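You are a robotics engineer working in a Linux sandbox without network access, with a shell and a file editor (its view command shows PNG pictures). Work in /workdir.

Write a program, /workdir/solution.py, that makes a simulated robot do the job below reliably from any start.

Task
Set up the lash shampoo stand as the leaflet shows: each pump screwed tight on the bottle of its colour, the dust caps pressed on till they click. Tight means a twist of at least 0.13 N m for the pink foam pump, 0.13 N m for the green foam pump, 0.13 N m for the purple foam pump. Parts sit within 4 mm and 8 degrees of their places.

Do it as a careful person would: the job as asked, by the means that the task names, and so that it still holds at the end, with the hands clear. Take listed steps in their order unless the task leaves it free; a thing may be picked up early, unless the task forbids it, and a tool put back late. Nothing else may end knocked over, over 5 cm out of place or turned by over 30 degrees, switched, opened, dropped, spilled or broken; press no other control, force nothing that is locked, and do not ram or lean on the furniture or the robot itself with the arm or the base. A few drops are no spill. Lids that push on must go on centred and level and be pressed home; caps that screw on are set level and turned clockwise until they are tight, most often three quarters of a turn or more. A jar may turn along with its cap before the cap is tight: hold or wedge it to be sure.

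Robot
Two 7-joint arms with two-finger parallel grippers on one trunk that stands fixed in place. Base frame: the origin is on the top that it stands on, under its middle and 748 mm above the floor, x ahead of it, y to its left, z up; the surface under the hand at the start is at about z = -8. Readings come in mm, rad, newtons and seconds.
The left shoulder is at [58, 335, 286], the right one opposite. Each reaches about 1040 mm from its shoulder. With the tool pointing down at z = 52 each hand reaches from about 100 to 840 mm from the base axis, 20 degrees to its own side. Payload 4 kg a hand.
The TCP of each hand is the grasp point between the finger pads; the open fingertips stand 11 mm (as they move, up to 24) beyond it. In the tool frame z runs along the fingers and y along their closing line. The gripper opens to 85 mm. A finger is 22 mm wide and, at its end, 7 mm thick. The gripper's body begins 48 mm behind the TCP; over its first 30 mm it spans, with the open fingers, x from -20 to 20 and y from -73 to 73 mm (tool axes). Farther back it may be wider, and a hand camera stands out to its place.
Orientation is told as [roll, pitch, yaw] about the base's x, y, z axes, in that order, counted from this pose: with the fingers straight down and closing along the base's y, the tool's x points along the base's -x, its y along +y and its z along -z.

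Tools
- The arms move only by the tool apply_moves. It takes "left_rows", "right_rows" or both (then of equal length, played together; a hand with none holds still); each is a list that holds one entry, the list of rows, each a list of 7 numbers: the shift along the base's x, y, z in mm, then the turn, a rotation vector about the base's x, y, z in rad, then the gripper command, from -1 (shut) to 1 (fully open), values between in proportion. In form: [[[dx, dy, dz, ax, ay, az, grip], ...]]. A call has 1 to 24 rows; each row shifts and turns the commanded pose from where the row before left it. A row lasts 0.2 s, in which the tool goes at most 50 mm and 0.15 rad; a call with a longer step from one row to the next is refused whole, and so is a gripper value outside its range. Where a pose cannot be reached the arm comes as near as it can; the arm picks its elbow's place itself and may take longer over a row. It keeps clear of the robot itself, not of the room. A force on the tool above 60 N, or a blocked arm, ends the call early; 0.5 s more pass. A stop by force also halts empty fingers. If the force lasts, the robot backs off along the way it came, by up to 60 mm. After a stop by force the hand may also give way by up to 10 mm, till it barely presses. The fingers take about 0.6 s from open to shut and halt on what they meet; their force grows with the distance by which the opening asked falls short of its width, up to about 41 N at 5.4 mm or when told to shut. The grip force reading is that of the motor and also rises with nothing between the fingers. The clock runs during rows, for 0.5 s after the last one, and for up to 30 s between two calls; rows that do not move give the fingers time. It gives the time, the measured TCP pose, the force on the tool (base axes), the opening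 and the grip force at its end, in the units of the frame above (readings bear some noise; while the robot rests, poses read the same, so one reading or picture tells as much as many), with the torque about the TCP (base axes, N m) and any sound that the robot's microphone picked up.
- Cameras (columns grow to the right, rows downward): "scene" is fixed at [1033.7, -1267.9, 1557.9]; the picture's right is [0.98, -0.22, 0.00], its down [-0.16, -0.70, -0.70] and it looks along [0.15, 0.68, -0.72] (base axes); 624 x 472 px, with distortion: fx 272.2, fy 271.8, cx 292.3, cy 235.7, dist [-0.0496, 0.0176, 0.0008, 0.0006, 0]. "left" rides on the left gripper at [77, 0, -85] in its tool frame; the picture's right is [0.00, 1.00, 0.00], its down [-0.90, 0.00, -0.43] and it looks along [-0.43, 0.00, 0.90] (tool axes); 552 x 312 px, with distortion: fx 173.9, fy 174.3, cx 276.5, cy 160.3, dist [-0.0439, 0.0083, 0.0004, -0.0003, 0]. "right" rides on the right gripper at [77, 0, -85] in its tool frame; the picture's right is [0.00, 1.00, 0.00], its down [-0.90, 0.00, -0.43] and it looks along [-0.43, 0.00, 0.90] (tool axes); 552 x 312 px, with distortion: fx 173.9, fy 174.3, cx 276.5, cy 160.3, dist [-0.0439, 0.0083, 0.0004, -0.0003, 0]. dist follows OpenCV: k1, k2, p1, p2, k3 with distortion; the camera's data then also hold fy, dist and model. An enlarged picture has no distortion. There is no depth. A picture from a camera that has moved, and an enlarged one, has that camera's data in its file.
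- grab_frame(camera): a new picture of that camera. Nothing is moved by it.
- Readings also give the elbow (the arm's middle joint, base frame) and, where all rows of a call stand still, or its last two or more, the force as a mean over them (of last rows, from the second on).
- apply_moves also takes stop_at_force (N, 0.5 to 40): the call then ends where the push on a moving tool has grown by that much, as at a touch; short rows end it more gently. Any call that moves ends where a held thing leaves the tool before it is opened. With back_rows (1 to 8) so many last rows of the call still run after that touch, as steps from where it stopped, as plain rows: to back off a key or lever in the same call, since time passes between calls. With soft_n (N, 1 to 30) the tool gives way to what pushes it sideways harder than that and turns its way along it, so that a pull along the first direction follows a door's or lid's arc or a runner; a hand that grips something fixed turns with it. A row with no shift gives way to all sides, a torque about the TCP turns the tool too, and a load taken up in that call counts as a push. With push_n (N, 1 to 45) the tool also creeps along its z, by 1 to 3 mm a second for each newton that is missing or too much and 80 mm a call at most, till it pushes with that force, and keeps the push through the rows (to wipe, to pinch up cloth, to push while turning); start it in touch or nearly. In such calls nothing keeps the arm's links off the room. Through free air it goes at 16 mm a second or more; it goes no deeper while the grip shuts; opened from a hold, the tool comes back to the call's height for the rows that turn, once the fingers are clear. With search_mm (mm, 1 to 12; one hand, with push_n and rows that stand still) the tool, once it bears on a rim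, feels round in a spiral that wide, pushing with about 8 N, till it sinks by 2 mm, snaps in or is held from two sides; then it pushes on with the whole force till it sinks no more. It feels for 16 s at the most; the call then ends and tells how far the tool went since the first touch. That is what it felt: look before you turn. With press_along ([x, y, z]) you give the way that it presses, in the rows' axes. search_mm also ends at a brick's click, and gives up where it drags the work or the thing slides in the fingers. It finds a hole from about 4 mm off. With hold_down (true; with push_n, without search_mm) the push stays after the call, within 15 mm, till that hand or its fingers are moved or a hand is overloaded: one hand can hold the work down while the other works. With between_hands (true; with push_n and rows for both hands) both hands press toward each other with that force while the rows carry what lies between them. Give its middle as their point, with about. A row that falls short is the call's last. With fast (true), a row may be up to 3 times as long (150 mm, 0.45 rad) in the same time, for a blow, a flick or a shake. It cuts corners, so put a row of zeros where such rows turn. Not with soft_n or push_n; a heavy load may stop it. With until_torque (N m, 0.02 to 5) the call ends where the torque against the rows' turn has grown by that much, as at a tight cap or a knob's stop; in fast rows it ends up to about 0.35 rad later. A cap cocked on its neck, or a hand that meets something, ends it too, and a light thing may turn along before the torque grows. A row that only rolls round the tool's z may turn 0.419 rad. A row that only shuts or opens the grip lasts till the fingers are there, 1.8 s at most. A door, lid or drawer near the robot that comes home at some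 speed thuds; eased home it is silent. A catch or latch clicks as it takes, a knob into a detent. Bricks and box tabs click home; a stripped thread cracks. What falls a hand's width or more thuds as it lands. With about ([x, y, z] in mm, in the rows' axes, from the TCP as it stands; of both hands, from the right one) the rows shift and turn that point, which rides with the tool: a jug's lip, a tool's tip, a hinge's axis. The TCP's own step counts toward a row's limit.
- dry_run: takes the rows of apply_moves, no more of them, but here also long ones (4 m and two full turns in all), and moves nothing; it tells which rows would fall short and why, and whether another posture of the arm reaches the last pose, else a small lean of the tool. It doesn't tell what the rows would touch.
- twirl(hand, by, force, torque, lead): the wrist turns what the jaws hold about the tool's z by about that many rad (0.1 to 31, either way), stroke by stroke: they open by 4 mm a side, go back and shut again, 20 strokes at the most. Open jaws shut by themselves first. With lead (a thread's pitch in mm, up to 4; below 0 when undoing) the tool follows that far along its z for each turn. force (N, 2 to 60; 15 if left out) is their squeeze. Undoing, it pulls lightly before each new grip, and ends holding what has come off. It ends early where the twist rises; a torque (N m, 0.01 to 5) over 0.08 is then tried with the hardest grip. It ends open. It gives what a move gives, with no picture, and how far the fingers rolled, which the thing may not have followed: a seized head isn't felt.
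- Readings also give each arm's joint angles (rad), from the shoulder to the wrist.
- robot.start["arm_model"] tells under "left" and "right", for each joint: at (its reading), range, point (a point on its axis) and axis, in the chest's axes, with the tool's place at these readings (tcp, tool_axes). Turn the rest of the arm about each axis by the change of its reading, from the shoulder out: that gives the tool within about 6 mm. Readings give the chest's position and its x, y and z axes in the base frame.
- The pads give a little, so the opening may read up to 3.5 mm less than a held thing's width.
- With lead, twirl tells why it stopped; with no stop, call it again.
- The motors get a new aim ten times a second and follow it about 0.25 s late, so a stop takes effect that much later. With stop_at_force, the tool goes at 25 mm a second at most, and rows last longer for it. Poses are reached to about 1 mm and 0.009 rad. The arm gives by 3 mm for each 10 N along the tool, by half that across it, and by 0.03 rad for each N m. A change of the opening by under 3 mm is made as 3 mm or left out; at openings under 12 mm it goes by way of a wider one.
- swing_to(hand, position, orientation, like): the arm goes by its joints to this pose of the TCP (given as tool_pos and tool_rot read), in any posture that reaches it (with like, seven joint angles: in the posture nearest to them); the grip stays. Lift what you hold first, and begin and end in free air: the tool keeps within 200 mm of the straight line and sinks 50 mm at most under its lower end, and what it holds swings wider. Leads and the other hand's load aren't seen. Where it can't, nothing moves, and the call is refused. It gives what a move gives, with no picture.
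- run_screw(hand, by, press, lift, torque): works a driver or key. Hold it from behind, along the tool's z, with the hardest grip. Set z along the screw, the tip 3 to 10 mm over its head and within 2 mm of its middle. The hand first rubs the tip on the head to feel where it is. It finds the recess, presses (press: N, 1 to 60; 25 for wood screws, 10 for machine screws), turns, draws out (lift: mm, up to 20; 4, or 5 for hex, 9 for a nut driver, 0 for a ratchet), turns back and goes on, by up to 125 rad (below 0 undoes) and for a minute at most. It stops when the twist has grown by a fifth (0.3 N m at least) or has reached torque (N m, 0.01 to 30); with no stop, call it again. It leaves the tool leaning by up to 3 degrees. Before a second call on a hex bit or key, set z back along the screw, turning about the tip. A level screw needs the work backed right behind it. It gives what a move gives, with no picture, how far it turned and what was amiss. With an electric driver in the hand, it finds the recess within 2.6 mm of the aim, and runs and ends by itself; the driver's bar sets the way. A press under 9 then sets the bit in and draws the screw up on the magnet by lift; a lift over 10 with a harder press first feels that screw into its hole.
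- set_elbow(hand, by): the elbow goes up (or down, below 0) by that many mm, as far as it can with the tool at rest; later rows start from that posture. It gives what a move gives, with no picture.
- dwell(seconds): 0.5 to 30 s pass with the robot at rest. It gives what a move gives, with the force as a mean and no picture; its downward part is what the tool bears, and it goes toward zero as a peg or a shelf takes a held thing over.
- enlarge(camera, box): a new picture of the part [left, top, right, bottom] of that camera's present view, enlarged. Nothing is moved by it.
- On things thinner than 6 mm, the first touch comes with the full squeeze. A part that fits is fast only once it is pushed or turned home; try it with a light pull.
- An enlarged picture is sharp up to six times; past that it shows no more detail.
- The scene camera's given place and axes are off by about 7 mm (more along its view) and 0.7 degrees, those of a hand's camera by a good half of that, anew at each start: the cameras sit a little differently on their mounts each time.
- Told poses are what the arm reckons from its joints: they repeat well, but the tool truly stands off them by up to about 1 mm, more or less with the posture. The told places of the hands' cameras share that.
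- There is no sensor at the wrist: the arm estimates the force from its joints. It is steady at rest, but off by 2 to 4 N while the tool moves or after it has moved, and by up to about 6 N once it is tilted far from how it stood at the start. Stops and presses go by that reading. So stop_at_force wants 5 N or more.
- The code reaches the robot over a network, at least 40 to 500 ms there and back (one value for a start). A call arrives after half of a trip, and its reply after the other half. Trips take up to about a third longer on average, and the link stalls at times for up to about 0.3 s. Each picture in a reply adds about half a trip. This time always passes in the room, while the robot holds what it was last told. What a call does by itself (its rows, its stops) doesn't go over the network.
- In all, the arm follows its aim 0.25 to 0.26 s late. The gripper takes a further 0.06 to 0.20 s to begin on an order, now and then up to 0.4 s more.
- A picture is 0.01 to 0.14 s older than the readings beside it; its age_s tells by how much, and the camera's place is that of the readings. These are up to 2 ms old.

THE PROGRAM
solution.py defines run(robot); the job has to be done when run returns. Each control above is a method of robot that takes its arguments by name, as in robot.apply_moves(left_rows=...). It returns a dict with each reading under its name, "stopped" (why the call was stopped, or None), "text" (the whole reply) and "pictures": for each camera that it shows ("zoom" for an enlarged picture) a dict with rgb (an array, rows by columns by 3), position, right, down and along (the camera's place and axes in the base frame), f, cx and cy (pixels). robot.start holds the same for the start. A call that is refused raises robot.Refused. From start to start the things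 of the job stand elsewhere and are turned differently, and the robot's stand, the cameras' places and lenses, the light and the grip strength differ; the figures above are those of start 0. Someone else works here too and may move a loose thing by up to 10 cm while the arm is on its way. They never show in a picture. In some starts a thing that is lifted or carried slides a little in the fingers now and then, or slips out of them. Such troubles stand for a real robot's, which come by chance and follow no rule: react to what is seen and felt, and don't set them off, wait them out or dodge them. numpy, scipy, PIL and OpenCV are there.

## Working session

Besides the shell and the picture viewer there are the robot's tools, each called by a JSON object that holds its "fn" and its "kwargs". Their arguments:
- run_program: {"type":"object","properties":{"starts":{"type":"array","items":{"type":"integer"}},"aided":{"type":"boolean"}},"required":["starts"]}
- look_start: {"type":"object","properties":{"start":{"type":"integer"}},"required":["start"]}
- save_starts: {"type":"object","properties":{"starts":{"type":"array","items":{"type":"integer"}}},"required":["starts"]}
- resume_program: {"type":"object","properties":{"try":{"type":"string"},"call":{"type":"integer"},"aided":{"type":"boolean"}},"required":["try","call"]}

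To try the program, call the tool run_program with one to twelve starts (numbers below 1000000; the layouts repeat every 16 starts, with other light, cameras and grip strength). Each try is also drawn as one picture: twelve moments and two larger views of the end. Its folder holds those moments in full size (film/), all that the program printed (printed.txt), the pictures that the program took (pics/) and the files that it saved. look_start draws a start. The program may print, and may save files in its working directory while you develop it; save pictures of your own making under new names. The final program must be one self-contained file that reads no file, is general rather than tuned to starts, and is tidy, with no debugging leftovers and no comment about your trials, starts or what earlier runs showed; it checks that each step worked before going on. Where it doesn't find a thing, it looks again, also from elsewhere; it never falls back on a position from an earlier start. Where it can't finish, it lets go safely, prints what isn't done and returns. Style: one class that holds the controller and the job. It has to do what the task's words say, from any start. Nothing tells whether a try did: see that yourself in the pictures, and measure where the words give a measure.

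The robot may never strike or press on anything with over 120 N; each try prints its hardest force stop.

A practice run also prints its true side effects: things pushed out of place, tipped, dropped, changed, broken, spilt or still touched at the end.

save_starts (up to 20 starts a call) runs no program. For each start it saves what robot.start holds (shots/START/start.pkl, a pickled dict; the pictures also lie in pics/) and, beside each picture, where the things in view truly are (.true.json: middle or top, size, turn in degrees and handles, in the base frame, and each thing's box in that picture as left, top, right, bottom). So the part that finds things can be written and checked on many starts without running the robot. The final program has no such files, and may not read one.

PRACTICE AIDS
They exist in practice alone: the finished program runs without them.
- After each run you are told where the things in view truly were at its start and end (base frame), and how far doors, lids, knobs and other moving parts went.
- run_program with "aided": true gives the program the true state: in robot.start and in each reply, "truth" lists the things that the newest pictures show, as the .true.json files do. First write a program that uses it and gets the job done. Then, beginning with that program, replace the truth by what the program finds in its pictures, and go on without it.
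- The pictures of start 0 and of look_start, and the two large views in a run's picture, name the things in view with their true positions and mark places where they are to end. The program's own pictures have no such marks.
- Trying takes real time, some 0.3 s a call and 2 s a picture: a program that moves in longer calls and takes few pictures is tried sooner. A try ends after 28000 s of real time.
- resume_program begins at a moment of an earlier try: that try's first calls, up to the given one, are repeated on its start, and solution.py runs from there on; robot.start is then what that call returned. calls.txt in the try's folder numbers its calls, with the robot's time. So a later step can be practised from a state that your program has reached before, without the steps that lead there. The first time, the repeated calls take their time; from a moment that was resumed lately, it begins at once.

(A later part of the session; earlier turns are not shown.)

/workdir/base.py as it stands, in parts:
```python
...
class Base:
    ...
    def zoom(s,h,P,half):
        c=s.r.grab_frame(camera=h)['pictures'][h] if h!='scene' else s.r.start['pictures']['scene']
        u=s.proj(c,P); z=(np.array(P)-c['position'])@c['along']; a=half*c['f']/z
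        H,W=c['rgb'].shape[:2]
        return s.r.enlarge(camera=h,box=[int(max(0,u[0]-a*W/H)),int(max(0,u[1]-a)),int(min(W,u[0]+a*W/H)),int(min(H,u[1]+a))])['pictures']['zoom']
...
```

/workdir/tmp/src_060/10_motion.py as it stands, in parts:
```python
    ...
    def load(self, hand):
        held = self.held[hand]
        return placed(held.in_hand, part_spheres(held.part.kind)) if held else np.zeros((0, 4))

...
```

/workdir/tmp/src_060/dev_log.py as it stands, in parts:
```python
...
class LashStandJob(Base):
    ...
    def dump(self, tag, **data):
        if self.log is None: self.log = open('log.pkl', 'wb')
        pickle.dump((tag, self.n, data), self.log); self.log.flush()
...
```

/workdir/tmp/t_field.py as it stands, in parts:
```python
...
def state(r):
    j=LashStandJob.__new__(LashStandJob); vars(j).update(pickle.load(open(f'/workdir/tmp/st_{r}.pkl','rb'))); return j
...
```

View /workdir/tmp/m.png

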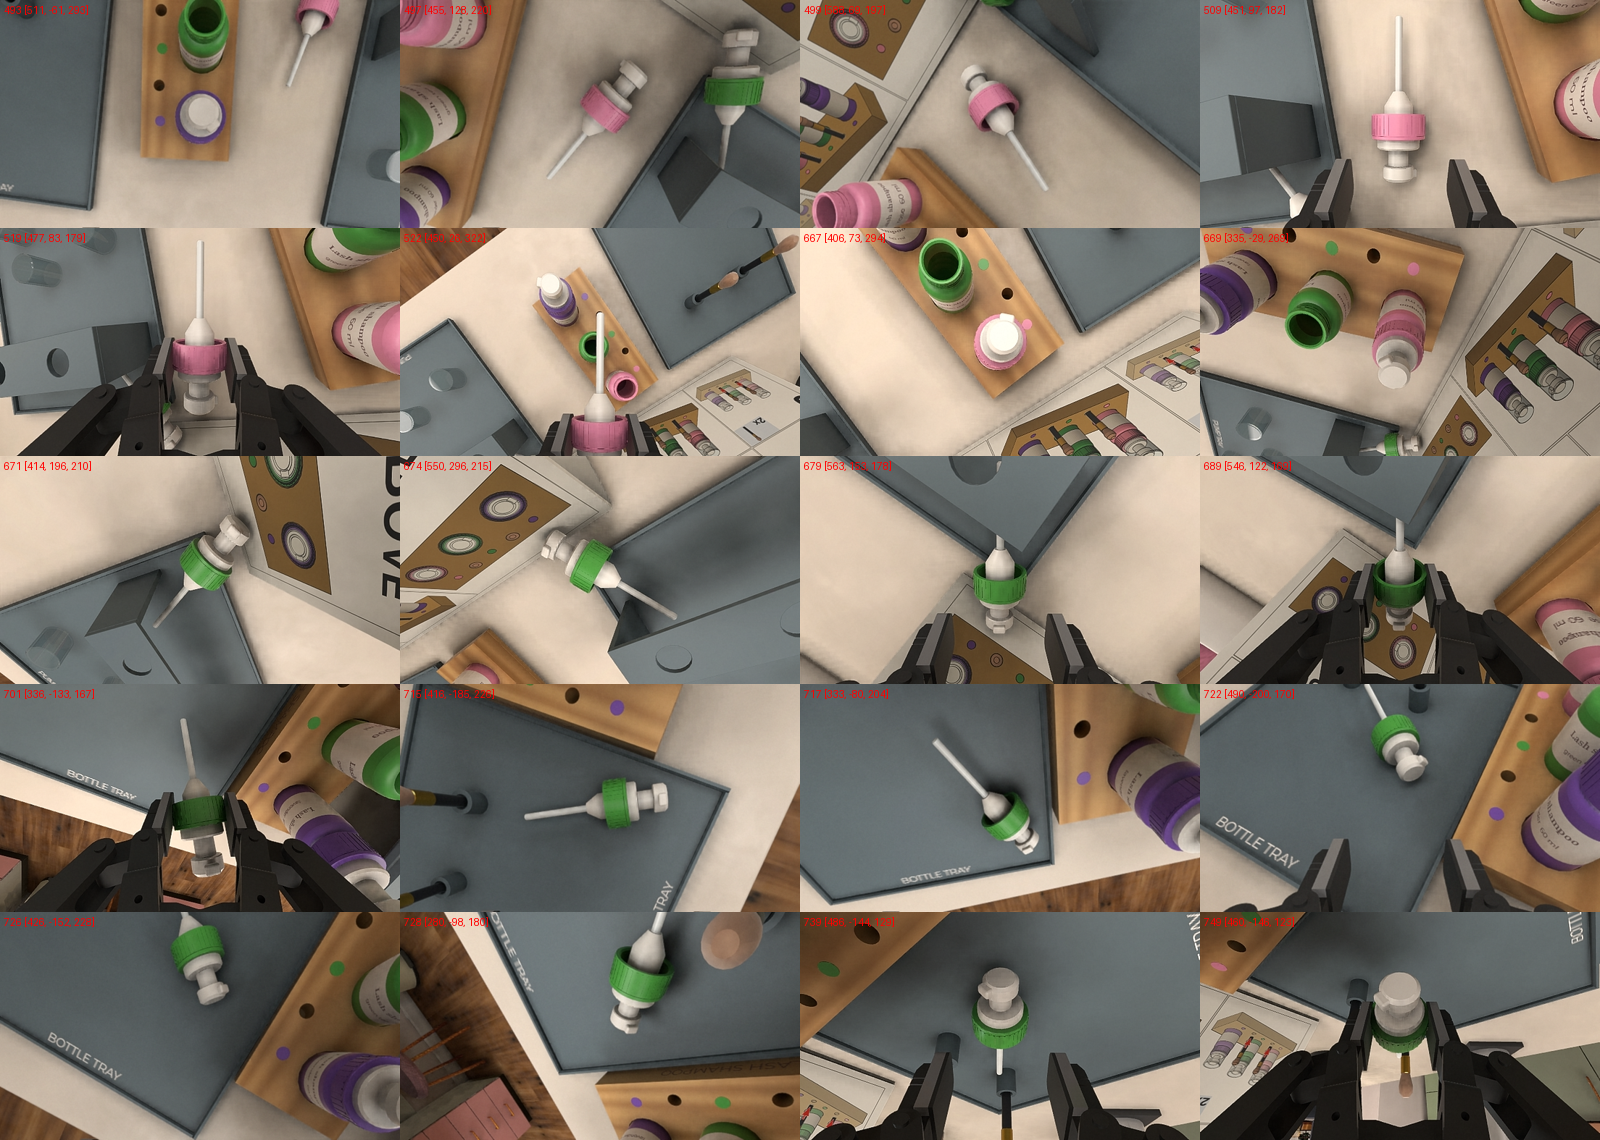

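```bash
cd /workdir; python3 - <<'E'
from PIL import Image
import json
r='runs/060_start198/pics/'
ims=[Image.open(r+f'{n}_zoom.png').convert('RGB').resize((828,472)) for n in (671,674,679,689)]
m=Image.new('RGB',(1656,944))
for i,im in enumerate(ims): m.paste(im,(i%2*828,i//2*472))
m.save('tmp/m.png')
for n in (679,689,701): print(json.load(open(r+f'{n}_zoom.json')))
E
cat src/20_grasp.py; grep -n "def fixed_boxes" -A28 src/00_head.py;  grep -n "def part_spheres" -A14 src/00_head.py; grep -nE "^(MARGIN|SAG|LEAST|CARRY|SAFE)|MARGIN.*=" src/00_head.py
```

```text
{'position': [562.6, 153.0, 178.2], 'right': [-0.2752, -0.9261, -0.2583], 'down': [-0.9098, 0.1641, 0.3812], 'along': [-0.3105, 0.34, -0.8877], 'f': 337.1, 'cx': 275.7, 'cy': 172.2, 'age_s': 0.046}
{'position': [545.7, 121.8, 168.7], 'right': [-0.2769, -0.9271, -0.2527], 'down': [-0.905, 0.1633, 0.3926], 'along': [-0.3227, 0.3375, -0.8843], 'f': 238.4, 'cx': 275.6, 'cy': 118.3, 'age_s': 0.041}
{'position': [335.8, -133.4, 167.4], 'right': [0.3842, 0.9232, -0.0009], 'down': [0.8311, -0.3455, 0.4356], 'along': [0.4019, -0.1681, -0.9001], 'f': 239.0, 'cx': 274.8, 'cy': 119.0, 'age_s': 0.038}
    # ------------------------------------------------------------------ planning grasps

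    @staticmethod
    def part_pose(part):
        return make_pose(part.foot, axis_frame(part.axis))

    @staticmethod
    def grip_poses(grip, rolls):
        """Tool poses in a part's frame. The fingers slant from the part's axis, with the camera on either
        side, and meet the axis 'depth' beyond the TCP; at roll 0 the hand stands out along the part's x."""
        z = np.array([-np.sin(grip.slant), 0.0, -np.cos(grip.slant)])
        y = np.array([0.0, grip.side, 0.0])
        pose = make_pose(UP * grip.station - z * grip.depth, np.stack([np.cross(y, z), y, z], -1))
        return make_pose(np.zeros(3), yaw_matrix(rolls)) @ pose

    @staticmethod
    def grips(kind, holds, slants, lying, play=PLAY, hands=HANDS):
        """The ways for the hands to grip a part at these holds and slants (degrees).

        Fingers that run along a brush pinch its head, and one that points at the camera can't be seen well.
        On a lying brush, a corner of the pads has to bite beyond its axis."""
        for hand, (station, width, reluctance), slant, side in itertools.product(hands, holds, np.radians(slants), (1, -1)):
            depths = (10, 15) if kind == "cap" else (16, 21) if lying and width < 25 else (6, 11, 16)
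            costs = {depth: 0.08 * depth for depth in (depths if lying else depths[:1]) + (19,) * (play == LEAST_PLAY)}
            if kind == "brush":
                reluctance += 2.0 * (slant < 0.55) + 0.7 * (side > 0)
                if lying:
                    costs = {fingertip(width) + (11 * abs(np.cos(slant)) - bite) / np.sin(slant): 1 + 4 / bite for bite in (7, 4.5, 3, 1.5)}
            for depth, cost in costs.items():
                yield Record(hand=hand, station=station, width=width, opening=width + play, slant=slant, side=side,
                             depth=depth, least_gap=min(play - 6, 0.8), cost=reluctance + cost)

    def rate(self, hand, poses, ways, opening, skip, load=None, least=0.8):
        """The cost of standing at each pose and of the straight ways (shifts) to and from it."""
        stops = np.stack([poses] + [shifted(poses, way * share) for way in ways for share in (0.25, 0.6, 1.0)], 1)
        strain = self.strain(self.posture(hand, stops)).max(-1).min(0)
        cost = np.full(len(poses), np.inf)
        able = np.flatnonzero(strain < 1)
        able = able[self.room(self.posture(hand, poses[able]), opening, skip, load) > least]
        gap = self.room(self.posture(hand, stops[able]), opening, skip, load)
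        gap = np.minimum(gap[:, 0], gap[:, 1:].min(1, initial=np.inf) - 1)
        tight = 3 * np.exp(-np.maximum(gap, 0) / 3) + 1.5 * np.exp(-np.maximum(gap, 0) / 12)
        refused = 3 * nearness(poses[able], self.dead_ends[hand], 0.4, 130)
        cost[able] = np.where(gap > least, 2.5 * strain[able] ** 2 + tight + refused, np.inf)
        return cost

    def rate_picks(self, grip, poses, skip):
        return grip.cost + self.rate(grip.hand, poses, [-60 * poses[:, :3, 2]], grip.opening, skip, least=grip.least_gap)

    def seat_options(self, hand, kind, in_hand, width, seat):
        """Tool poses that stand a held part on a seat of the stand, and their costs."""
        poses = make_pose(self.seat_pose(seat)[:3, 3], yaw_matrix(np.radians(np.arange(0, 360, 10.0)))) @ np.linalg.inv(in_hand)
        return poses, self.rate(hand, poses, [UP * (SEAT_WAY[kind] + SAG[kind] + MARGIN), -50 * poses[:, :3, 2]], width + 10, [])

    def rate_seating(self, grip, kind, seat):
        in_hand = np.linalg.inv(self.grip_poses(grip, 0.0))
        return self.seat_options(grip.hand, kind, in_hand, grip.width, seat)[1].min() + 1.2 * grip.slant ** 2

    @staticmethod
    def staleness(part, poses):
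        """An added cost for tool poses like those that were of no use with a part."""
        return 4 * nearness(poses, part.tried, 0.35, 25)

    def grasps(self, part, seat=None, play=PLAY):
        """Grasps, the best first, by which a part can be put on a seat in one go; with no seat, lifted at all."""
        lying, holds = abs(part.axis[2]) < 0.7, HOLDS[part.kind]
        rolls = np.radians(np.arange(-45, 46, 7.5) if lying else np.arange(0, 360, 15.0))
        if lying:
            slants = range(30, 151, 12) if seat is None else (25, 35, 45, 55, 65, 78, 90)
        else:
            slants = (0, 12, 24, 34, 44, 55) if part.axis[2] > 0 else (125, 135, 145)
        found, seating = [], {}
        for grip in self.grips(part.kind, holds if seat is None else holds[:1], slants, lying, play):
            poses = self.part_pose(part) @ self.grip_poses(grip, rolls)
            costs = self.rate_picks(grip, poses, [part]) + (3 * rolls ** 2 if lying else 0)
            if seat is None:
                costs += 1.5 * np.arccos(np.clip(-poses[:, 2, 2], -1, 1)) ** 2
            elif np.isfinite(costs).any():
                key = grip.hand, grip.slant, grip.side
                seating[key] = seating[key] if key in seating else self.rate_seating(grip, part.kind, seat)
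                costs += seating[key]
            costs += self.staleness(part, poses)
            found += [Record(grip=grip, pose=pose, cost=cost) for pose, cost in zip(poses, costs) if np.isfinite(cost)]
        return sorted(found, key=lambda grasp: grasp.cost)

    def way_out(self, part, grasp):
        """The shifts that draw a gripped part clear of what stands over it; None if it or the fingers would catch."""
        if part.axis[2] > 0.9 or part.foot[2] < self.table - 15:
            return [unit(UP + part.axis) * (95 if part.kind == "pump" else 45)]
        hand, width = grasp.grip.hand, grasp.grip.width
        if self.room(self.posture(hand, shifted(grasp.pose, UP * 3)), max(width - 8, 0), [part, "floor"]) < 0:
            return None
        load = placed(np.linalg.inv(grasp.pose) @ self.part_pose(part), part_spheres(part.kind))
        least = min(1.0, self.room(self.posture(hand, shifted(grasp.pose, UP * 6)), width, [part], load) - 1.5)
        best, best_cost = None, np.inf
        for rise, distance in itertools.product((18, 8), (0, 25, 50, 80, 115)):
            for aside in distance * heading(np.radians(np.arange(0, 360, 30.0 if distance else 360.0))):
                corners = np.array([UP * rise, UP * rise + aside, UP * 85 + aside])
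                arm = self.posture(hand, shifted(grasp.pose, np.vstack([np.linspace(a, b, 9) for a, b in zip(corners, corners[1:])])))
                gaps = self.room(arm, width, [part], load)
                cost = distance / 40 + 3 * np.exp(-gaps.min() / 5) + 3 * np.exp(-gaps[9:].min() / 5)
                if gaps.min() > least and cost < best_cost and self.strain(arm).max(-1).min() < 1:
                    best, best_cost = [*corners[:2], UP * (CARRY_HEIGHT + 10) + aside], cost
        return best

    def pushes(self, part):
        """Pushes with the shut fingertips, the best first, that move a part toward free room."""
        spheres = placed(self.part_pose(part), part_spheres(part.kind))
        shifts = np.vstack([length * heading(np.radians(np.arange(0, 360, 20.0))) for length in PUSH_LENGTHS])
        moved = spheres[:, :3] + shifts[:, None, None] * np.linspace(0.25, 1, 4)[:, None, None]
        gaps = np.minimum(self.gaps(moved, [part, "floor"]) - spheres[:, 3], 20)
        headroom = np.minimum(self.gaps(part.seen_at + shifts + UP * 55, [part, "floor"]), 55)
        jam = np.maximum(min((self.gaps(spheres[:, :3], [part, "floor"]) - spheres[:, 3]).min(), 0) - gaps.min((1, 2)), 0)
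        gains = (gaps[:, -1].mean(1) + 2 * np.minimum(gaps.min(2), 3).mean(1) + headroom / 2 - 2 * jam
                 - np.maximum(self.overhang(moved[:, -1]).max(1) + 40, 0) / 3)
        leans = np.vstack([np.zeros(3)] + [lean * heading(np.radians(np.arange(0, 360, 45.0))) for lean in (0.25, 0.5)]
                          + [lean * heading(np.radians(np.arange(180, 361, 30.0))) for lean in (0.85, 1.15)])
        places, found = list(itertools.product(spheres[::-2], (-0.2, 0.4), (0, 12))), []
        for rank, k in enumerate(np.argsort(-gains)):
            way = unit(shifts[k])
            for quarter, hand in itertools.product(range(4), HANDS):
                axes = yaw_matrix(np.arctan2(way[1], way[0])) @ turn_matrix(leans) @ yaw_matrix(quarter * np.pi / 2) @ TOOL_DOWN
                tips = np.array([sphere[:3] + UP * height * sphere[3] - way * (sphere[3] + (14, 10)[quarter % 2] + back)
                                 for sphere, height, back in places])
                poses = make_pose(tips[:, None] - fingertip(0) * axes[:, :, 2] + np.outer(5 * norm(leans) ** 2, way), axes).reshape(-1, 4, 4)
                ways = np.repeat([shifts[k] + way * (back + 3) for _, _, back in places], len(axes), 0)
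                costs = np.add.outer([2 * height + back / 6 - sphere[3] / 8 for sphere, height, back in places], 2 * norm(leans)).ravel()
                costs += self.rate(hand, poses, [-60 * poses[:, :3, 2]], 0.0, []) + self.staleness(part, poses) - gains[k] / 4
                able = np.isfinite(costs)
                costs[able] += self.rate(hand, poses[able], [ways[able]], 0.0, [part])
                found += [Record(hand=hand, pose=poses[i], way=ways[i], cost=costs[i]) for i in np.flatnonzero(np.isfinite(costs))]
            if rank > 5 and len(found) > 20:
                break
        return sorted(found, key=lambda push: push.cost)

    def rest_options(self, hand, seat):
        """Tool poses that set the held part down, first those on a tray nearby from where it goes on well."""
        held = self.held[hand]
        kind, spheres, options = held.part.kind, part_spheres(held.part.kind), []
        spots = self.floor_under(np.array([(x, y, 0) for x in MAP_X[::20] for y in MAP_Y[::20]]))
        spots, yaws = spots[self.overhang(spots) < -55], np.radians(np.arange(0, 360, 22.5))
        spots, yaws = np.repeat(spots, len(yaws), 0), np.tile(yaws, len(spots))
        remoteness = sum(norm(spots[:, :2] - end[:2, 3]) for end in (self.pose(hand), self.fixed["stand"])) / 170
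        remoteness += (spots[:, 2] < self.table + 1) * (4.0 if kind in ("bottle", "cap") else 1.0)
        from_part = np.linalg.inv(held.in_hand)
        from_above = make_pose(np.zeros(3), yaw_matrix(-np.arctan2(-from_part[1, 2], -from_part[0, 2]))) @ from_part
        for rise, reluctance in SET_DOWNS[kind]:
            rests, lying = resting(kind, spots, yaws, rise), abs(rise) < 1
            beside, above = ((self.gaps(transform(rests, spheres[:, :3]) + UP * lift, ["floor"]) - spheres[:, 3]).min(1) for lift in (0, 24))
            free = (beside > (3 if kind == "pump" else 12)) & (above > 15)
            poses, costs = rests @ from_above, np.where(free, reluctance + remoteness, np.inf)
            costs[free] += 0.6 * self.rate(hand, poses[free], [UP * 50, -50 * poses[free, :3, 2]], held.width + 10, [])
            keep = np.argsort(costs)[:min(250, np.isfinite(costs).sum())]
            left_so, onward = resting(kind, spots[keep], yaws[keep], np.trunc(rise)), np.full(len(keep), 30.0)
            for grip in self.grips(kind, HOLDS[kind][:1], (40, 55, 78) if lying else (0, 30), lying):
                if len(keep) and np.isfinite(seating := self.rate_seating(grip, kind, seat)):
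                    onward = np.minimum(onward, seating + self.rate_picks(grip, left_so @ self.grip_poses(grip, 0.0), []))
            options += zip(costs[keep] + onward, poses[keep])
        return [pose for _, pose in sorted(options, key=lambda option: option[0])]

297:def fixed_boxes(kind):
298-    """The boxes that make up the stand, a tray or the leaflet: the pose of each one's middle and half its size."""
299-    def box(x, y, top, size):
300-        return make_pose([x, y, top - size[2] / 2], np.eye(3)), np.array(size) / 2
301-
302-    if kind == "stand":
303-        return [box(0, 0, 0, STAND_SIZE)]
304-    if kind == "leaflet":
305-        return [(leaflet_board(), LEAFLET_SIZE / 2), box(0, 160, 220, (LEAFLET_SIZE[0], 70, 220))]
306-    if kind == "sockets":
307-        return [box(x, y, SOCKET_HEIGHT, (18, 18, SOCKET_HEIGHT)) for x, y in SOCKETS]
308-    if kind == "rack":
309-        legs = [box(side * (RACK_SIZE[0] / 2 - 2), RACK_Y, RACK_SIZE[2], (4, *RACK_SIZE[1:])) for side in (-1, 1)]
310-        return legs + [box(0, RACK_Y, RACK_SIZE[2], (*RACK_SIZE[:2], 4))]
311-    boxes = [box(0, 0, TRAY_FLOOR, (*TRAY_SIZE, TRAY_FLOOR))]
312-    for side in (-1, 1):
313-        boxes += [box(side * (TRAY_SIZE[0] / 2 - 2), 0, TRAY_RIM, (4, TRAY_SIZE[1], TRAY_RIM)),
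314-                  box(0, side * (TRAY_SIZE[1] / 2 - 2), TRAY_RIM, (TRAY_SIZE[0], 4, TRAY_RIM))]
315-    return boxes
316-
317-
318-@functools.cache
319-def fixed_edges(kind):
320-    """The edges of the stand, a tray or the leaflet that show from above, in its own frame."""
321-    if kind == "leaflet":
322-        edges = rectangle(0, 0, 0, LEAFLET_SIZE)
323-        return np.hstack([transform(leaflet_board(), edges[:, :3]), edges[:, 3:] @ leaflet_board()[:3, :3].T])
324-    if kind == "stand":
325-        circles = ((POCKETS, POCKET_RADIUS), (DOTS, DOT_RADIUS), (BRUSH_HOLES, BRUSH_HOLE_RADIUS))
250:def part_spheres(kind):
251-    """Spheres (x, y, z, radius) in a part's own frame that roughly fill it."""
252-    spheres = []
253-    for first, last, radius in SHAPES[kind]:
254-        inset = min(radius, (last - first) / 2)
255-        count = int((last - first - 2 * inset) / 10) + 2
256-        spheres += [(0, 0, s, radius) for s in np.unique(np.linspace(first + inset, last - inset, count))]
257-    return np.array(spheres, float)
258-
259-
260-def resting(kind, floor, yaw, rise):
261-    """Poses of a part that touches a floor, with its middle over a point of it and its axis heading and rising so."""
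262-    stations, radii, _ = np.transpose(PROFILES[kind])
263-    axes = yaw_matrix(yaw) @ axis_frame(np.array([np.sqrt(1 - rise ** 2), 0, rise]))
264-    height = (radii * np.sqrt(1 - rise ** 2) - stations * rise).max()
36:SAFE_HEIGHT = 340.0
122:MARGIN, SAG = 14.0, {"bottle": 24.0, "pump": 0.0, "cap": 0.0, "brush": 10.0}
123:CARRY_HEIGHT, PUSH_LENGTHS = 40.0, (20.0, 40.0)
```

View /workdir/tmp/m.png

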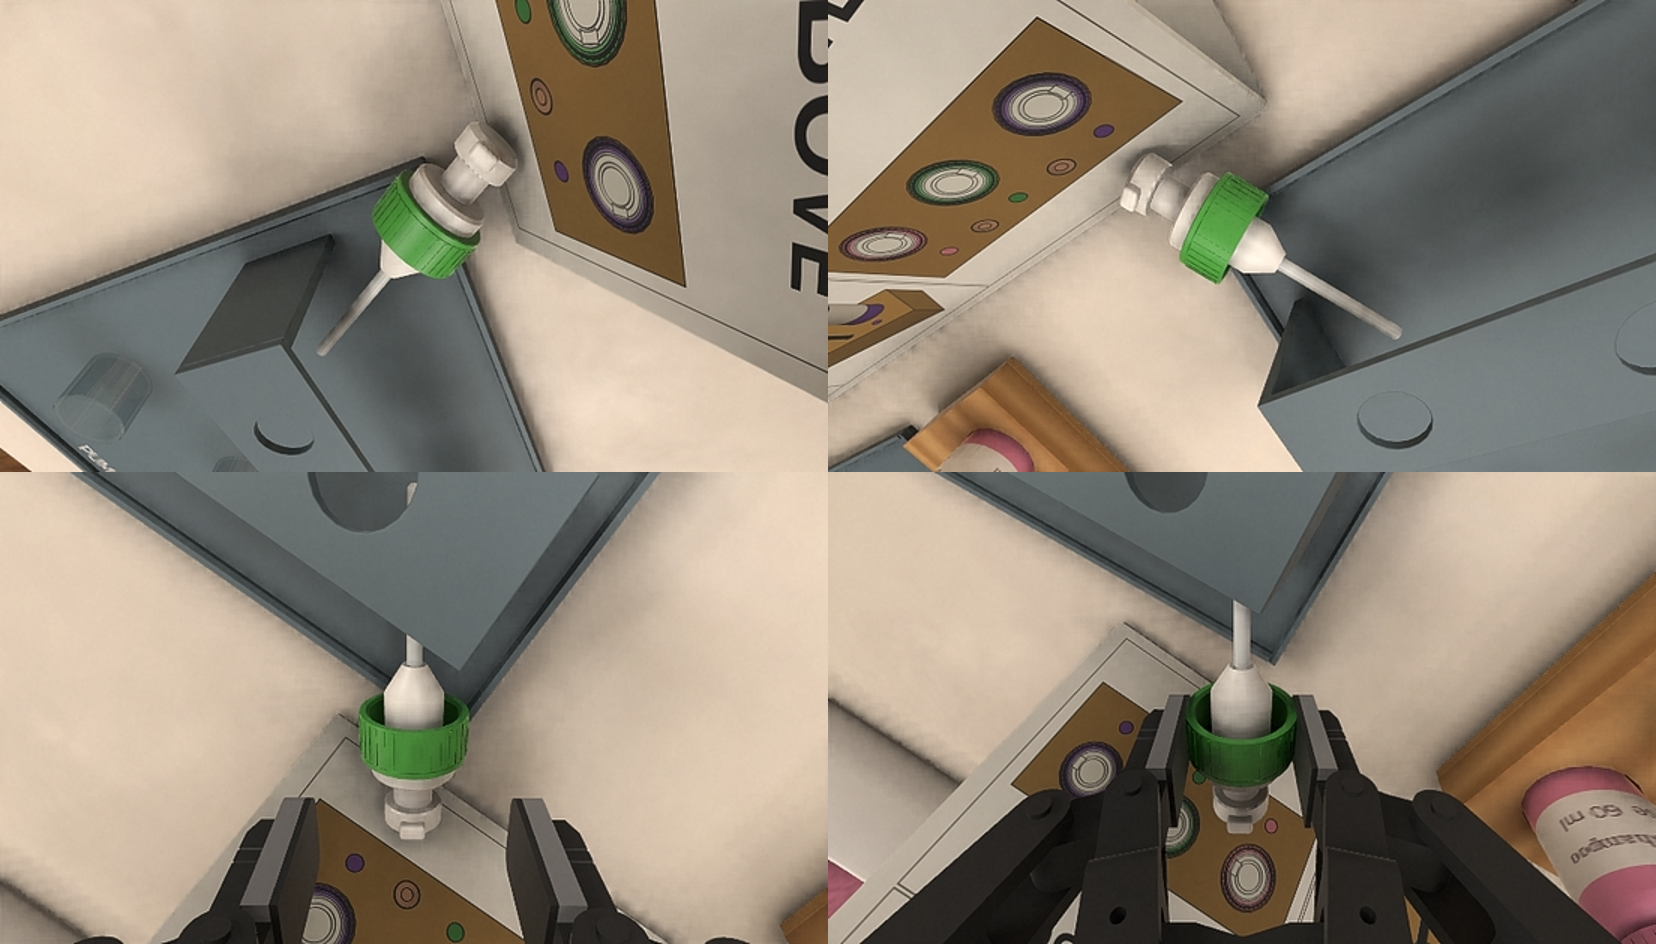

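```bash
cd /workdir; python3 - <<'E'
import glob
r='runs/060_start198/'
calls=[l.split() for l in open(r+'calls.txt') if l[0].isdigit()]
en=[int(c[0]) for c in calls if c[-1]=='enlarge']
pics=sorted(int(f.split('/')[-1].split('_')[0]) for f in glob.glob(r+'pics/*zoom.png'))
print(len(en),len(pics))
m=dict(zip(pics,en)); print({k:m[k] for k in (671,674,679,689,701,715)})
print('; '.join(' '.join(c) for c in calls if m[679]<=int(c[0])<=m[701]))
E
cat tmp/lg.py | head -50; ls runs | grep -E "start(6|22|38|54|70|86|102|118|134|150|166|182)$"; grep -n "RACK" src/*.py | head -20; grep -n '"rack"' src/*.py
```

```text
2061 2061
{671: 620, 674: 622, 679: 627, 689: 637, 701: 648, 715: 662}
627 950.4 s enlarge; 628 951.3 s apply_moves; 629 953.1 s apply_moves; 630 953.9 s apply_moves; 631 954.7 s apply_moves; 632 955.4 s apply_moves; 633 956.6 s apply_moves; 634 957.6 s apply_moves; 635 958.9 s apply_moves; 636 959.9 s apply_moves; 637 960.0 s enlarge; 638 970.4 s swing_to; 639 972.5 s swing_to; 640 974.7 s swing_to; 641 976.9 s swing_to; 642 978.4 s swing_to; 643 980.4 s apply_moves; 644 988.3 s swing_to; 645 990.4 s swing_to; 646 992.4 s swing_to; 647 992.5 s dry_run; 648 992.5 s enlarge
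exec(open('/workdir/tmp/data.py').read())
class Log:
    def __init__(s,run):
        s.ev=[]; f=open(f'/workdir/runs/{run}/log.pkl','rb'); s.field=None; s.raw={}; s.cache={}
        while True:
            try: e=pickle.load(f)
            except (EOFError,pickle.UnpicklingError): break
            if e[0]=='view': s.raw[e[2]['id']]=e[2]
            elif e[0]=='field': s.field=e[2]['field']; s.field.distance=s.field.distance.astype(np.float32)
            else: s.ev.append(e)
    def event(s,n,tag=None,k=0):
        E=[e for e in s.ev if (tag is None or e[0]==tag)]; m=min(E,key=lambda e:abs(e[1]-n))[1]
        return [e for e in E if e[1]==m][k][2]
    def job(s,n,tag=None,k=0):
        j=LashStandJob.__new__(LashStandJob); j.field=s.field; j.arm_model=ARM; vars(j).update(pickle.loads(pickle.dumps(s.event(n,tag,k)['state']))); return j
    def view(s,i):
        if i not in s.cache:
            d=dict(s.raw[i]); v=Record(**d); v.rgb=cv2.imdecode(d['jpg'],1); j=s.job(i); j.held={h:None for h in HANDS}; j.prepare(v); v.load=d['load']; s.cache[i]=v
        return s.cache[i]
    def show(s,i,z=1,tag=None):
        v=s.view(i); j=s.job(i,tag); im=cv2.resize(bgr(v),None,fx=z,fy=z,interpolation=cv2.INTER_CUBIC)
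        for p in j.parts:
            if p.foot is not None: draw(j,v,p.kind,j.part_pose(p),[p],im,z)
        h=j.held[v.hand]
        if h: draw(j,v,h.part.kind,v.tool@h.in_hand,['load'],im,z)
        cv2.putText(im,str(i),(3,14),0,.5,(0,0,255),1); return im
def plan_view(j,z=3):
    H=(j.field.distance<0).sum(2).T*8.
    im=cv2.applyColorMap(np.uint8(np.clip(H*.85,0,255)),cv2.COLORMAP_TURBO); im[H==0]=0; im=cv2.resize(im,None,fx=z,fy=z,interpolation=0)
    px=lambda q:((q[...,:2]-j.field.origin[:2]+4)/8*z).astype(np.int32)
    for pose,half in j.boxes([]):
        q=transform(pose,np.array([(-1,-1,1),(1,-1,1),(1,1,1),(-1,1,1)])*half); cv2.polylines(im,[px(q)],True,(255,255,255),1)
    for p in j.parts:
        if p.foot is not None:
            for s in placed(j.part_pose(p),part_spheres(p.kind)): cv2.circle(im,tuple(int(v) for v in px(s)),int(s[3]/8*z),dict(pink=(180,120,255),green=(0,255,0),purple=(255,0,160)).get(p.colour,(200,200,200)),-1)
    return im
007_start6
027_start22
030_start54
035_start86
036_start102
037_start102
040_start118
042_start134
043_start150
044_start150
049_start166
050_start182
src/00_head.py:57:RACK_SIZE, RACK_Y, RACK_HOLES, RACK_HOLE_RADIUS = np.array([220.0, 44.0, 82.0]), 70.0, (-72.0, 0.0, 72.0), 11.5
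src/00_head.py:309:        legs = [box(side * (RACK_SIZE[0] / 2 - 2), RACK_Y, RACK_SIZE[2], (4, *RACK_SIZE[1:])) for side in (-1, 1)]
src/00_head.py:310:        return legs + [box(0, RACK_Y, RACK_SIZE[2], (*RACK_SIZE[:2], 4))]
src/00_head.py:331:        return np.vstack([rectangle(0, RACK_Y, RACK_SIZE[2], RACK_SIZE)]
src/00_head.py:332:                         + [ring(x, RACK_Y, RACK_SIZE[2], RACK_HOLE_RADIUS) for x in RACK_HOLES])
src/00_head.py:308:    if kind == "rack":
src/00_head.py:330:    if kind == "rack":
src/40_find.py:70:        for kind, name in (("rack", "pump tray"), ("sockets", "bottle tray")):
```

```bash
cd /workdir; cat > solution.py <<'E'
import pickle
def run(robot):
    s = dict(robot.start)
    r = robot.grab_frame(camera="left"); r2 = robot.grab_frame(camera="scene"); r3 = robot.dwell(seconds=0.5)
    pickle.dump((s, r, r2, r3), open("state.pkl", "wb"))
    print([(k, r3[k]) for k in r3 if k.startswith("left")])
E
```

```text
(no output)
```

{"fn": "resume_program", "kwargs": {"try": "060_start198", "call": 637, "aided": true}}

```text
start 198: the program ran to its end; ended at 961 s after 3 calls; force stops 0; side effects: foamer pump green is still touched; picture: runs/061_start198/film.png
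truly, at the start (base frame, mm): foamer stand middle [440.0, -3.0, 7.0], turned -43.0 degrees; pink foamer bottle middle [306.0, -283.0, 45.0], turned 37.0 degrees; green foamer bottle middle [424.0, -213.0, 45.0], turned 131.0 degrees; purple foamer bottle middle [175.0, -166.0, 45.0], turned -45.0 degrees; cleansing brush middle [239.0, -153.0, 46.0], turned 41.0 degrees; cleansing brush middle [299.0, -100.0, 46.0], turned 41.0 degrees; pink foam pump middle [501.0, 105.0, 10.0], turned -149.0 degrees; clear dust cap middle [668.0, 92.0, 14.0], turned 42.0 degrees; green foam pump middle [526.0, 208.0, 21.0], turned -114.0 degrees; clear dust cap middle [722.0, 167.0, 14.0], turned 8.0 degrees; purple foam pump middle [745.0, -12.0, 10.0], turned -21.0 degrees; clear dust cap middle [793.0, 141.0, 14.0], turned -92.0 degrees; lash shampoo stand leaflet middle [292.0, 183.0, 124.0], turned 42.0 degrees; bottle tray middle [309.0, -172.0, 6.0], turned 41.0 degrees; pump tray middle [681.0, 185.0, 32.0], turned 42.0 degrees; pink staff t-shirt middle [378.0, 621.0, 40.0], its own corners (two of the hem, then the upper outer ends) [[449.0, 558.0, 0.0], [357.0, 615.0, -2.0], [527.0, 652.0, 8.0], [383.0, 529.0, -3.0]], the middle of its top edge [325.0, 723.0, 1.0], 12% lying open
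truly, at the end (base frame, mm): foamer stand middle [441.0, -4.0, 7.0], turned -42.0 degrees; pink foamer bottle middle [398.0, 51.0, 47.0], turned 1.0 degrees; green foamer bottle middle [448.0, 6.0, 47.0], turned 127.0 degrees; purple foamer bottle middle [500.0, -41.0, 47.0], turned 69.0 degrees; cleansing brush middle [239.0, -153.0, 46.0], turned 41.0 degrees; cleansing brush middle [299.0, -100.0, 46.0], turned 41.0 degrees; pink foam pump middle [398.0, 51.0, 69.0], turned -90.0 degrees; clear dust cap middle [660.0, 75.0, 18.0], turned 48.0 degrees; green foam pump middle [501.0, 163.0, 69.0], turned -113.0 degrees; clear dust cap middle [706.0, 156.0, 16.0], turned 14.0 degrees; purple foam pump middle [500.0, -41.0, 69.0], turned 0.0 degrees; clear dust cap middle [780.0, 138.0, 16.0], turned -86.0 degrees; lash shampoo stand leaflet middle [292.0, 183.0, 124.0], turned 42.0 degrees; pump tray middle [663.0, 169.0, 35.0], turned 48.0 degrees; bottle tray middle [309.0, -172.0, 6.0], turned 41.0 degrees
truly, parts that move: blonde brow powder case lid turns from 0 (shut) to 105 (open) degrees: -0 at the start, -0 to -0 on the way, -0 at the end; rose blush compact lid turns from 0 (shut) to 105 (open) degrees: -0 at the start, -0 to -0 on the way, -0 at the end; nude eye palette lid turns from 0 (shut) to 105 (open) degrees: 101.2 at the start, 101.2 to 101.2 on the way, 101.2 at the end
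[('left_tool_pos', [480.3, 164.2, 84.7]), ('left_tool_rot', [-0.257, 0.028, 2.845]), ('left_contact_force', [-0.4, 0.3, -4.1]), ('left_mean force', [-0.36, 0.16, -4.11]), ('left_moment', [0.23, 0.61, -0.04]), ('left_opening', 36.8), ('left_grasp_force', 72.1), ('left_joint angles', [0.143, 0.747, -0.632, 1.775, 0.829, 0.99, -0.92]), ('left_elbow', [340.9, 296.0, 597.2])]
```

{"fn": "resume_program", "kwargs": {"try": "060_start198", "call": 638, "aided": true}}

```text
start 198: the program ran to its end; ended at 972 s after 3 calls; force stops 0; side effects: foamer pump green is still touched; picture: runs/062_start198/film.png
truly, at the start (base frame, mm): foamer stand middle [440.0, -3.0, 7.0], turned -43.0 degrees; pink foamer bottle middle [306.0, -283.0, 45.0], turned 37.0 degrees; green foamer bottle middle [424.0, -213.0, 45.0], turned 131.0 degrees; purple foamer bottle middle [175.0, -166.0, 45.0], turned -45.0 degrees; cleansing brush middle [239.0, -153.0, 46.0], turned 41.0 degrees; cleansing brush middle [299.0, -100.0, 46.0], turned 41.0 degrees; pink foam pump middle [501.0, 105.0, 10.0], turned -149.0 degrees; clear dust cap middle [668.0, 92.0, 14.0], turned 42.0 degrees; green foam pump middle [526.0, 208.0, 21.0], turned -114.0 degrees; clear dust cap middle [722.0, 167.0, 14.0], turned 8.0 degrees; purple foam pump middle [745.0, -12.0, 10.0], turned -21.0 degrees; clear dust cap middle [793.0, 141.0, 14.0], turned -92.0 degrees; lash shampoo stand leaflet middle [292.0, 183.0, 124.0], turned 42.0 degrees; bottle tray middle [309.0, -172.0, 6.0], turned 41.0 degrees; pump tray middle [681.0, 185.0, 32.0], turned 42.0 degrees; pink staff t-shirt middle [378.0, 621.0, 40.0], its own corners (two of the hem, then the upper outer ends) [[449.0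, 558.0, 0.0], [357.0, 615.0, -2.0], [527.0, 652.0, 8.0], [383.0, 529.0, -3.0]], the middle of its top edge [325.0, 723.0, 1.0], 12% lying open
truly, at the end (base frame, mm): foamer stand middle [441.0, -4.0, 7.0], turned -42.0 degrees; pink foamer bottle middle [398.0, 51.0, 47.0], turned 1.0 degrees; green foamer bottle middle [448.0, 6.0, 47.0], turned 127.0 degrees; purple foamer bottle middle [500.0, -41.0, 47.0], turned 69.0 degrees; cleansing brush middle [239.0, -153.0, 46.0], turned 41.0 degrees; cleansing brush middle [299.0, -100.0, 46.0], turned 41.0 degrees; pink foam pump middle [398.0, 51.0, 69.0], turned -90.0 degrees; clear dust cap middle [658.0, 50.0, 14.0], turned 55.0 degrees; green foam pump middle [493.0, 130.0, 68.0], turned -111.0 degrees; clear dust cap middle [694.0, 135.0, 14.0], turned 21.0 degrees; purple foam pump middle [500.0, -41.0, 69.0], turned 0.0 degrees; clear dust cap middle [770.0, 126.0, 14.0], turned -79.0 degrees; lash shampoo stand leaflet middle [292.0, 183.0, 124.0], turned 42.0 degrees; pump tray middle [650.0, 143.0, 32.0], turned 55.0 degrees; bottle tray middle [309.0, -172.0, 6.0], turned 41.0 degrees
[('left_tool_pos', [474.3, 136.4, 84.8]), ('left_tool_rot', [-0.234, -0.037, 2.592]), ('left_contact_force', [0.1, 1.2, -2.4]), ('left_mean force', [0.3, 1.1, -2.5]), ('left_moment', [0.17, 0.46, 0.1]), ('left_opening', 36.8), ('left_grasp_force', 72.6), ('left_joint angles', [0.215, 0.747, -0.595, 1.742, 0.77, 0.984, -0.651]), ('left_elbow', [338.0, 276.1, 597.1])]
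```

```bash
cd /workdir; ./mk.sh final; cat tmp/data.py; grep -n "^SHAPES" -A8 src/00_head.py; grep -n "^HOLDS" -A5 src/00_head.py; grep -E "green pump|table|grasp|set_down" runs/044_start150/log.txt | cut -c1-200 | head -40; python3 - <<'E'
import pickle
s,r,r2,r3=pickle.load(open('runs/061_start198/state.pkl','rb'))
for t in r['truth']:
    if 'green foam pump' in t['name'] or 'pump tray' in t['name']: print(t)
E
ls runs/*/log.pkl | wc -l; nproc
```

```text
2050 ../solution.py
import sys,json,pickle,time,glob,os
sys.path.insert(0,'/workdir')
FILES=[f for f in sorted(os.listdir('/workdir/src')) if f[0].isdigit()]
open('/workdir/tmp/built.py','w').write(''.join(open('/workdir/src/'+f).read() for f in FILES))
exec(compile(open('/workdir/tmp/built.py').read(),'/workdir/tmp/built.py','exec'))
exec('class LashStandJob(LashStandJob):\n'+open('/workdir/src/dev_truth.py').read())
from mont import mont
np.set_printoptions(precision=2,suppress=True,linewidth=200)
def load(path):
    D=pickle.load(open(path if path.endswith('.pkl') else f'/workdir/runs/{path}/data.pkl','rb'))
    for v in D['wide']+D['close']+D['stand']+[v for p in D['parts'] for v in p[3]]: v.rgb=cv2.imdecode(v.rgb,1); job(D).prepare(v)
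    return D
bgr=lambda v:np.ascontiguousarray(v.rgb[...,::-1])

RUNS=['026_start0']+[f'027_start{i}' for i in range(17,29)]
def job(D):
    return LashStandJob(Record(start=dict(D['start'],pictures={},arm_model=ARM)))
def draw(j,v,kind,pose,skip=(),im=None,z=1):
    im=cv2.resize(bgr(v),None,fx=z,fy=z,interpolation=cv2.INTER_CUBIC) if im is None else im
    e=j.visible_edges(v,kind,pose,skip)
    for p in j.project(v,e[:,:3]): cv2.circle(im,tuple(np.rint(((p+.5)*z-.5)*16).astype(int)),10,(0,255,255),-1,cv2.LINE_AA,4)
    return im
RUNS2=[f'028_start{i}' for i in (45,62,47,32,33,36,37,40,42)]
ARM=pickle.load(open('/workdir/shots/0/start.pkl','rb'))['arm_model']
64:SHAPES = {
65-    "bottle": ((0, 80, 20.0), (80, 95, 15.0)),
66-    "pump": ((0, 52, 2.1), (52, 68, 10.0), (68, 86.5, 18.5), (86.5, 93.5, 14.6), (93.5, 115, 13.0)),
67-    "cap": ((0, 34, 17.5),),
68-    "brush": ((0, 78, 5.0), (78, 98, 7.5)),
69-}
70-# The same more finely, for the cameras: station, radius, and whether that circle shows as a line.
71-PROFILES = {
72-    "bottle": ((0, 18, 0), (2, 19.8, 0), (37, 20.1, 1), (67, 20.1, 1), (75.3, 19.8, 0), (79, 18.3, 0), (81, 14.3, 0),
105:HOLDS = {
106-    "bottle": ((62.0, 40.0, 0.0), (40.0, 40.0, 0.5), (94.0, 30.0, 3.0), (15.0, 40.0, 2.0)),
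107-    "pump": ((77.5, 37.0, 0.0), (109.0, 20.5, 3.5), (38.0, 4.5, 3.5), (15.0, 4.5, 4.5)),
108-    "cap": ((21.0, 35.0, 0.0), (13.0, 35.0, 0.5)),
109-    "brush": ((54.0, 10.5, 0.0), (38.0, 9.0, 1.0), (15.0, 8.0, 2.0), (86.0, 15.0, 3.0)),
110-}
[227 354s cpu5] grasp left st94 sl90 side1 d16 c5.5 [ 12.5 -21.7  50. ]
[241 372s cpu6] set_down left
[259 408s cpu12] grasp right st62 sl25 side-1 d11 c3.1 [ 0.  0. 50.]
[297 459s cpu17] grasp left st62 sl0 side-1 d6 c0.8 [ 0.  0. 45.]
{'name': 'green foam pump', 'centre': [501.0, 162.0, 69.0], 'size': [37.0, 37.0, 115.0], 'yaw': -113.0, 'tilt': 91, 'foot_top_z': [45.0, 93.0]}
{'name': 'pump tray', 'centre': [663.0, 169.0, 35.0], 'size': [250.0, 280.0, 82.0], 'yaw': 48.0, 'tilt': 1, 'foot_top_z': [-9.0, 78.0]}
85
2
```

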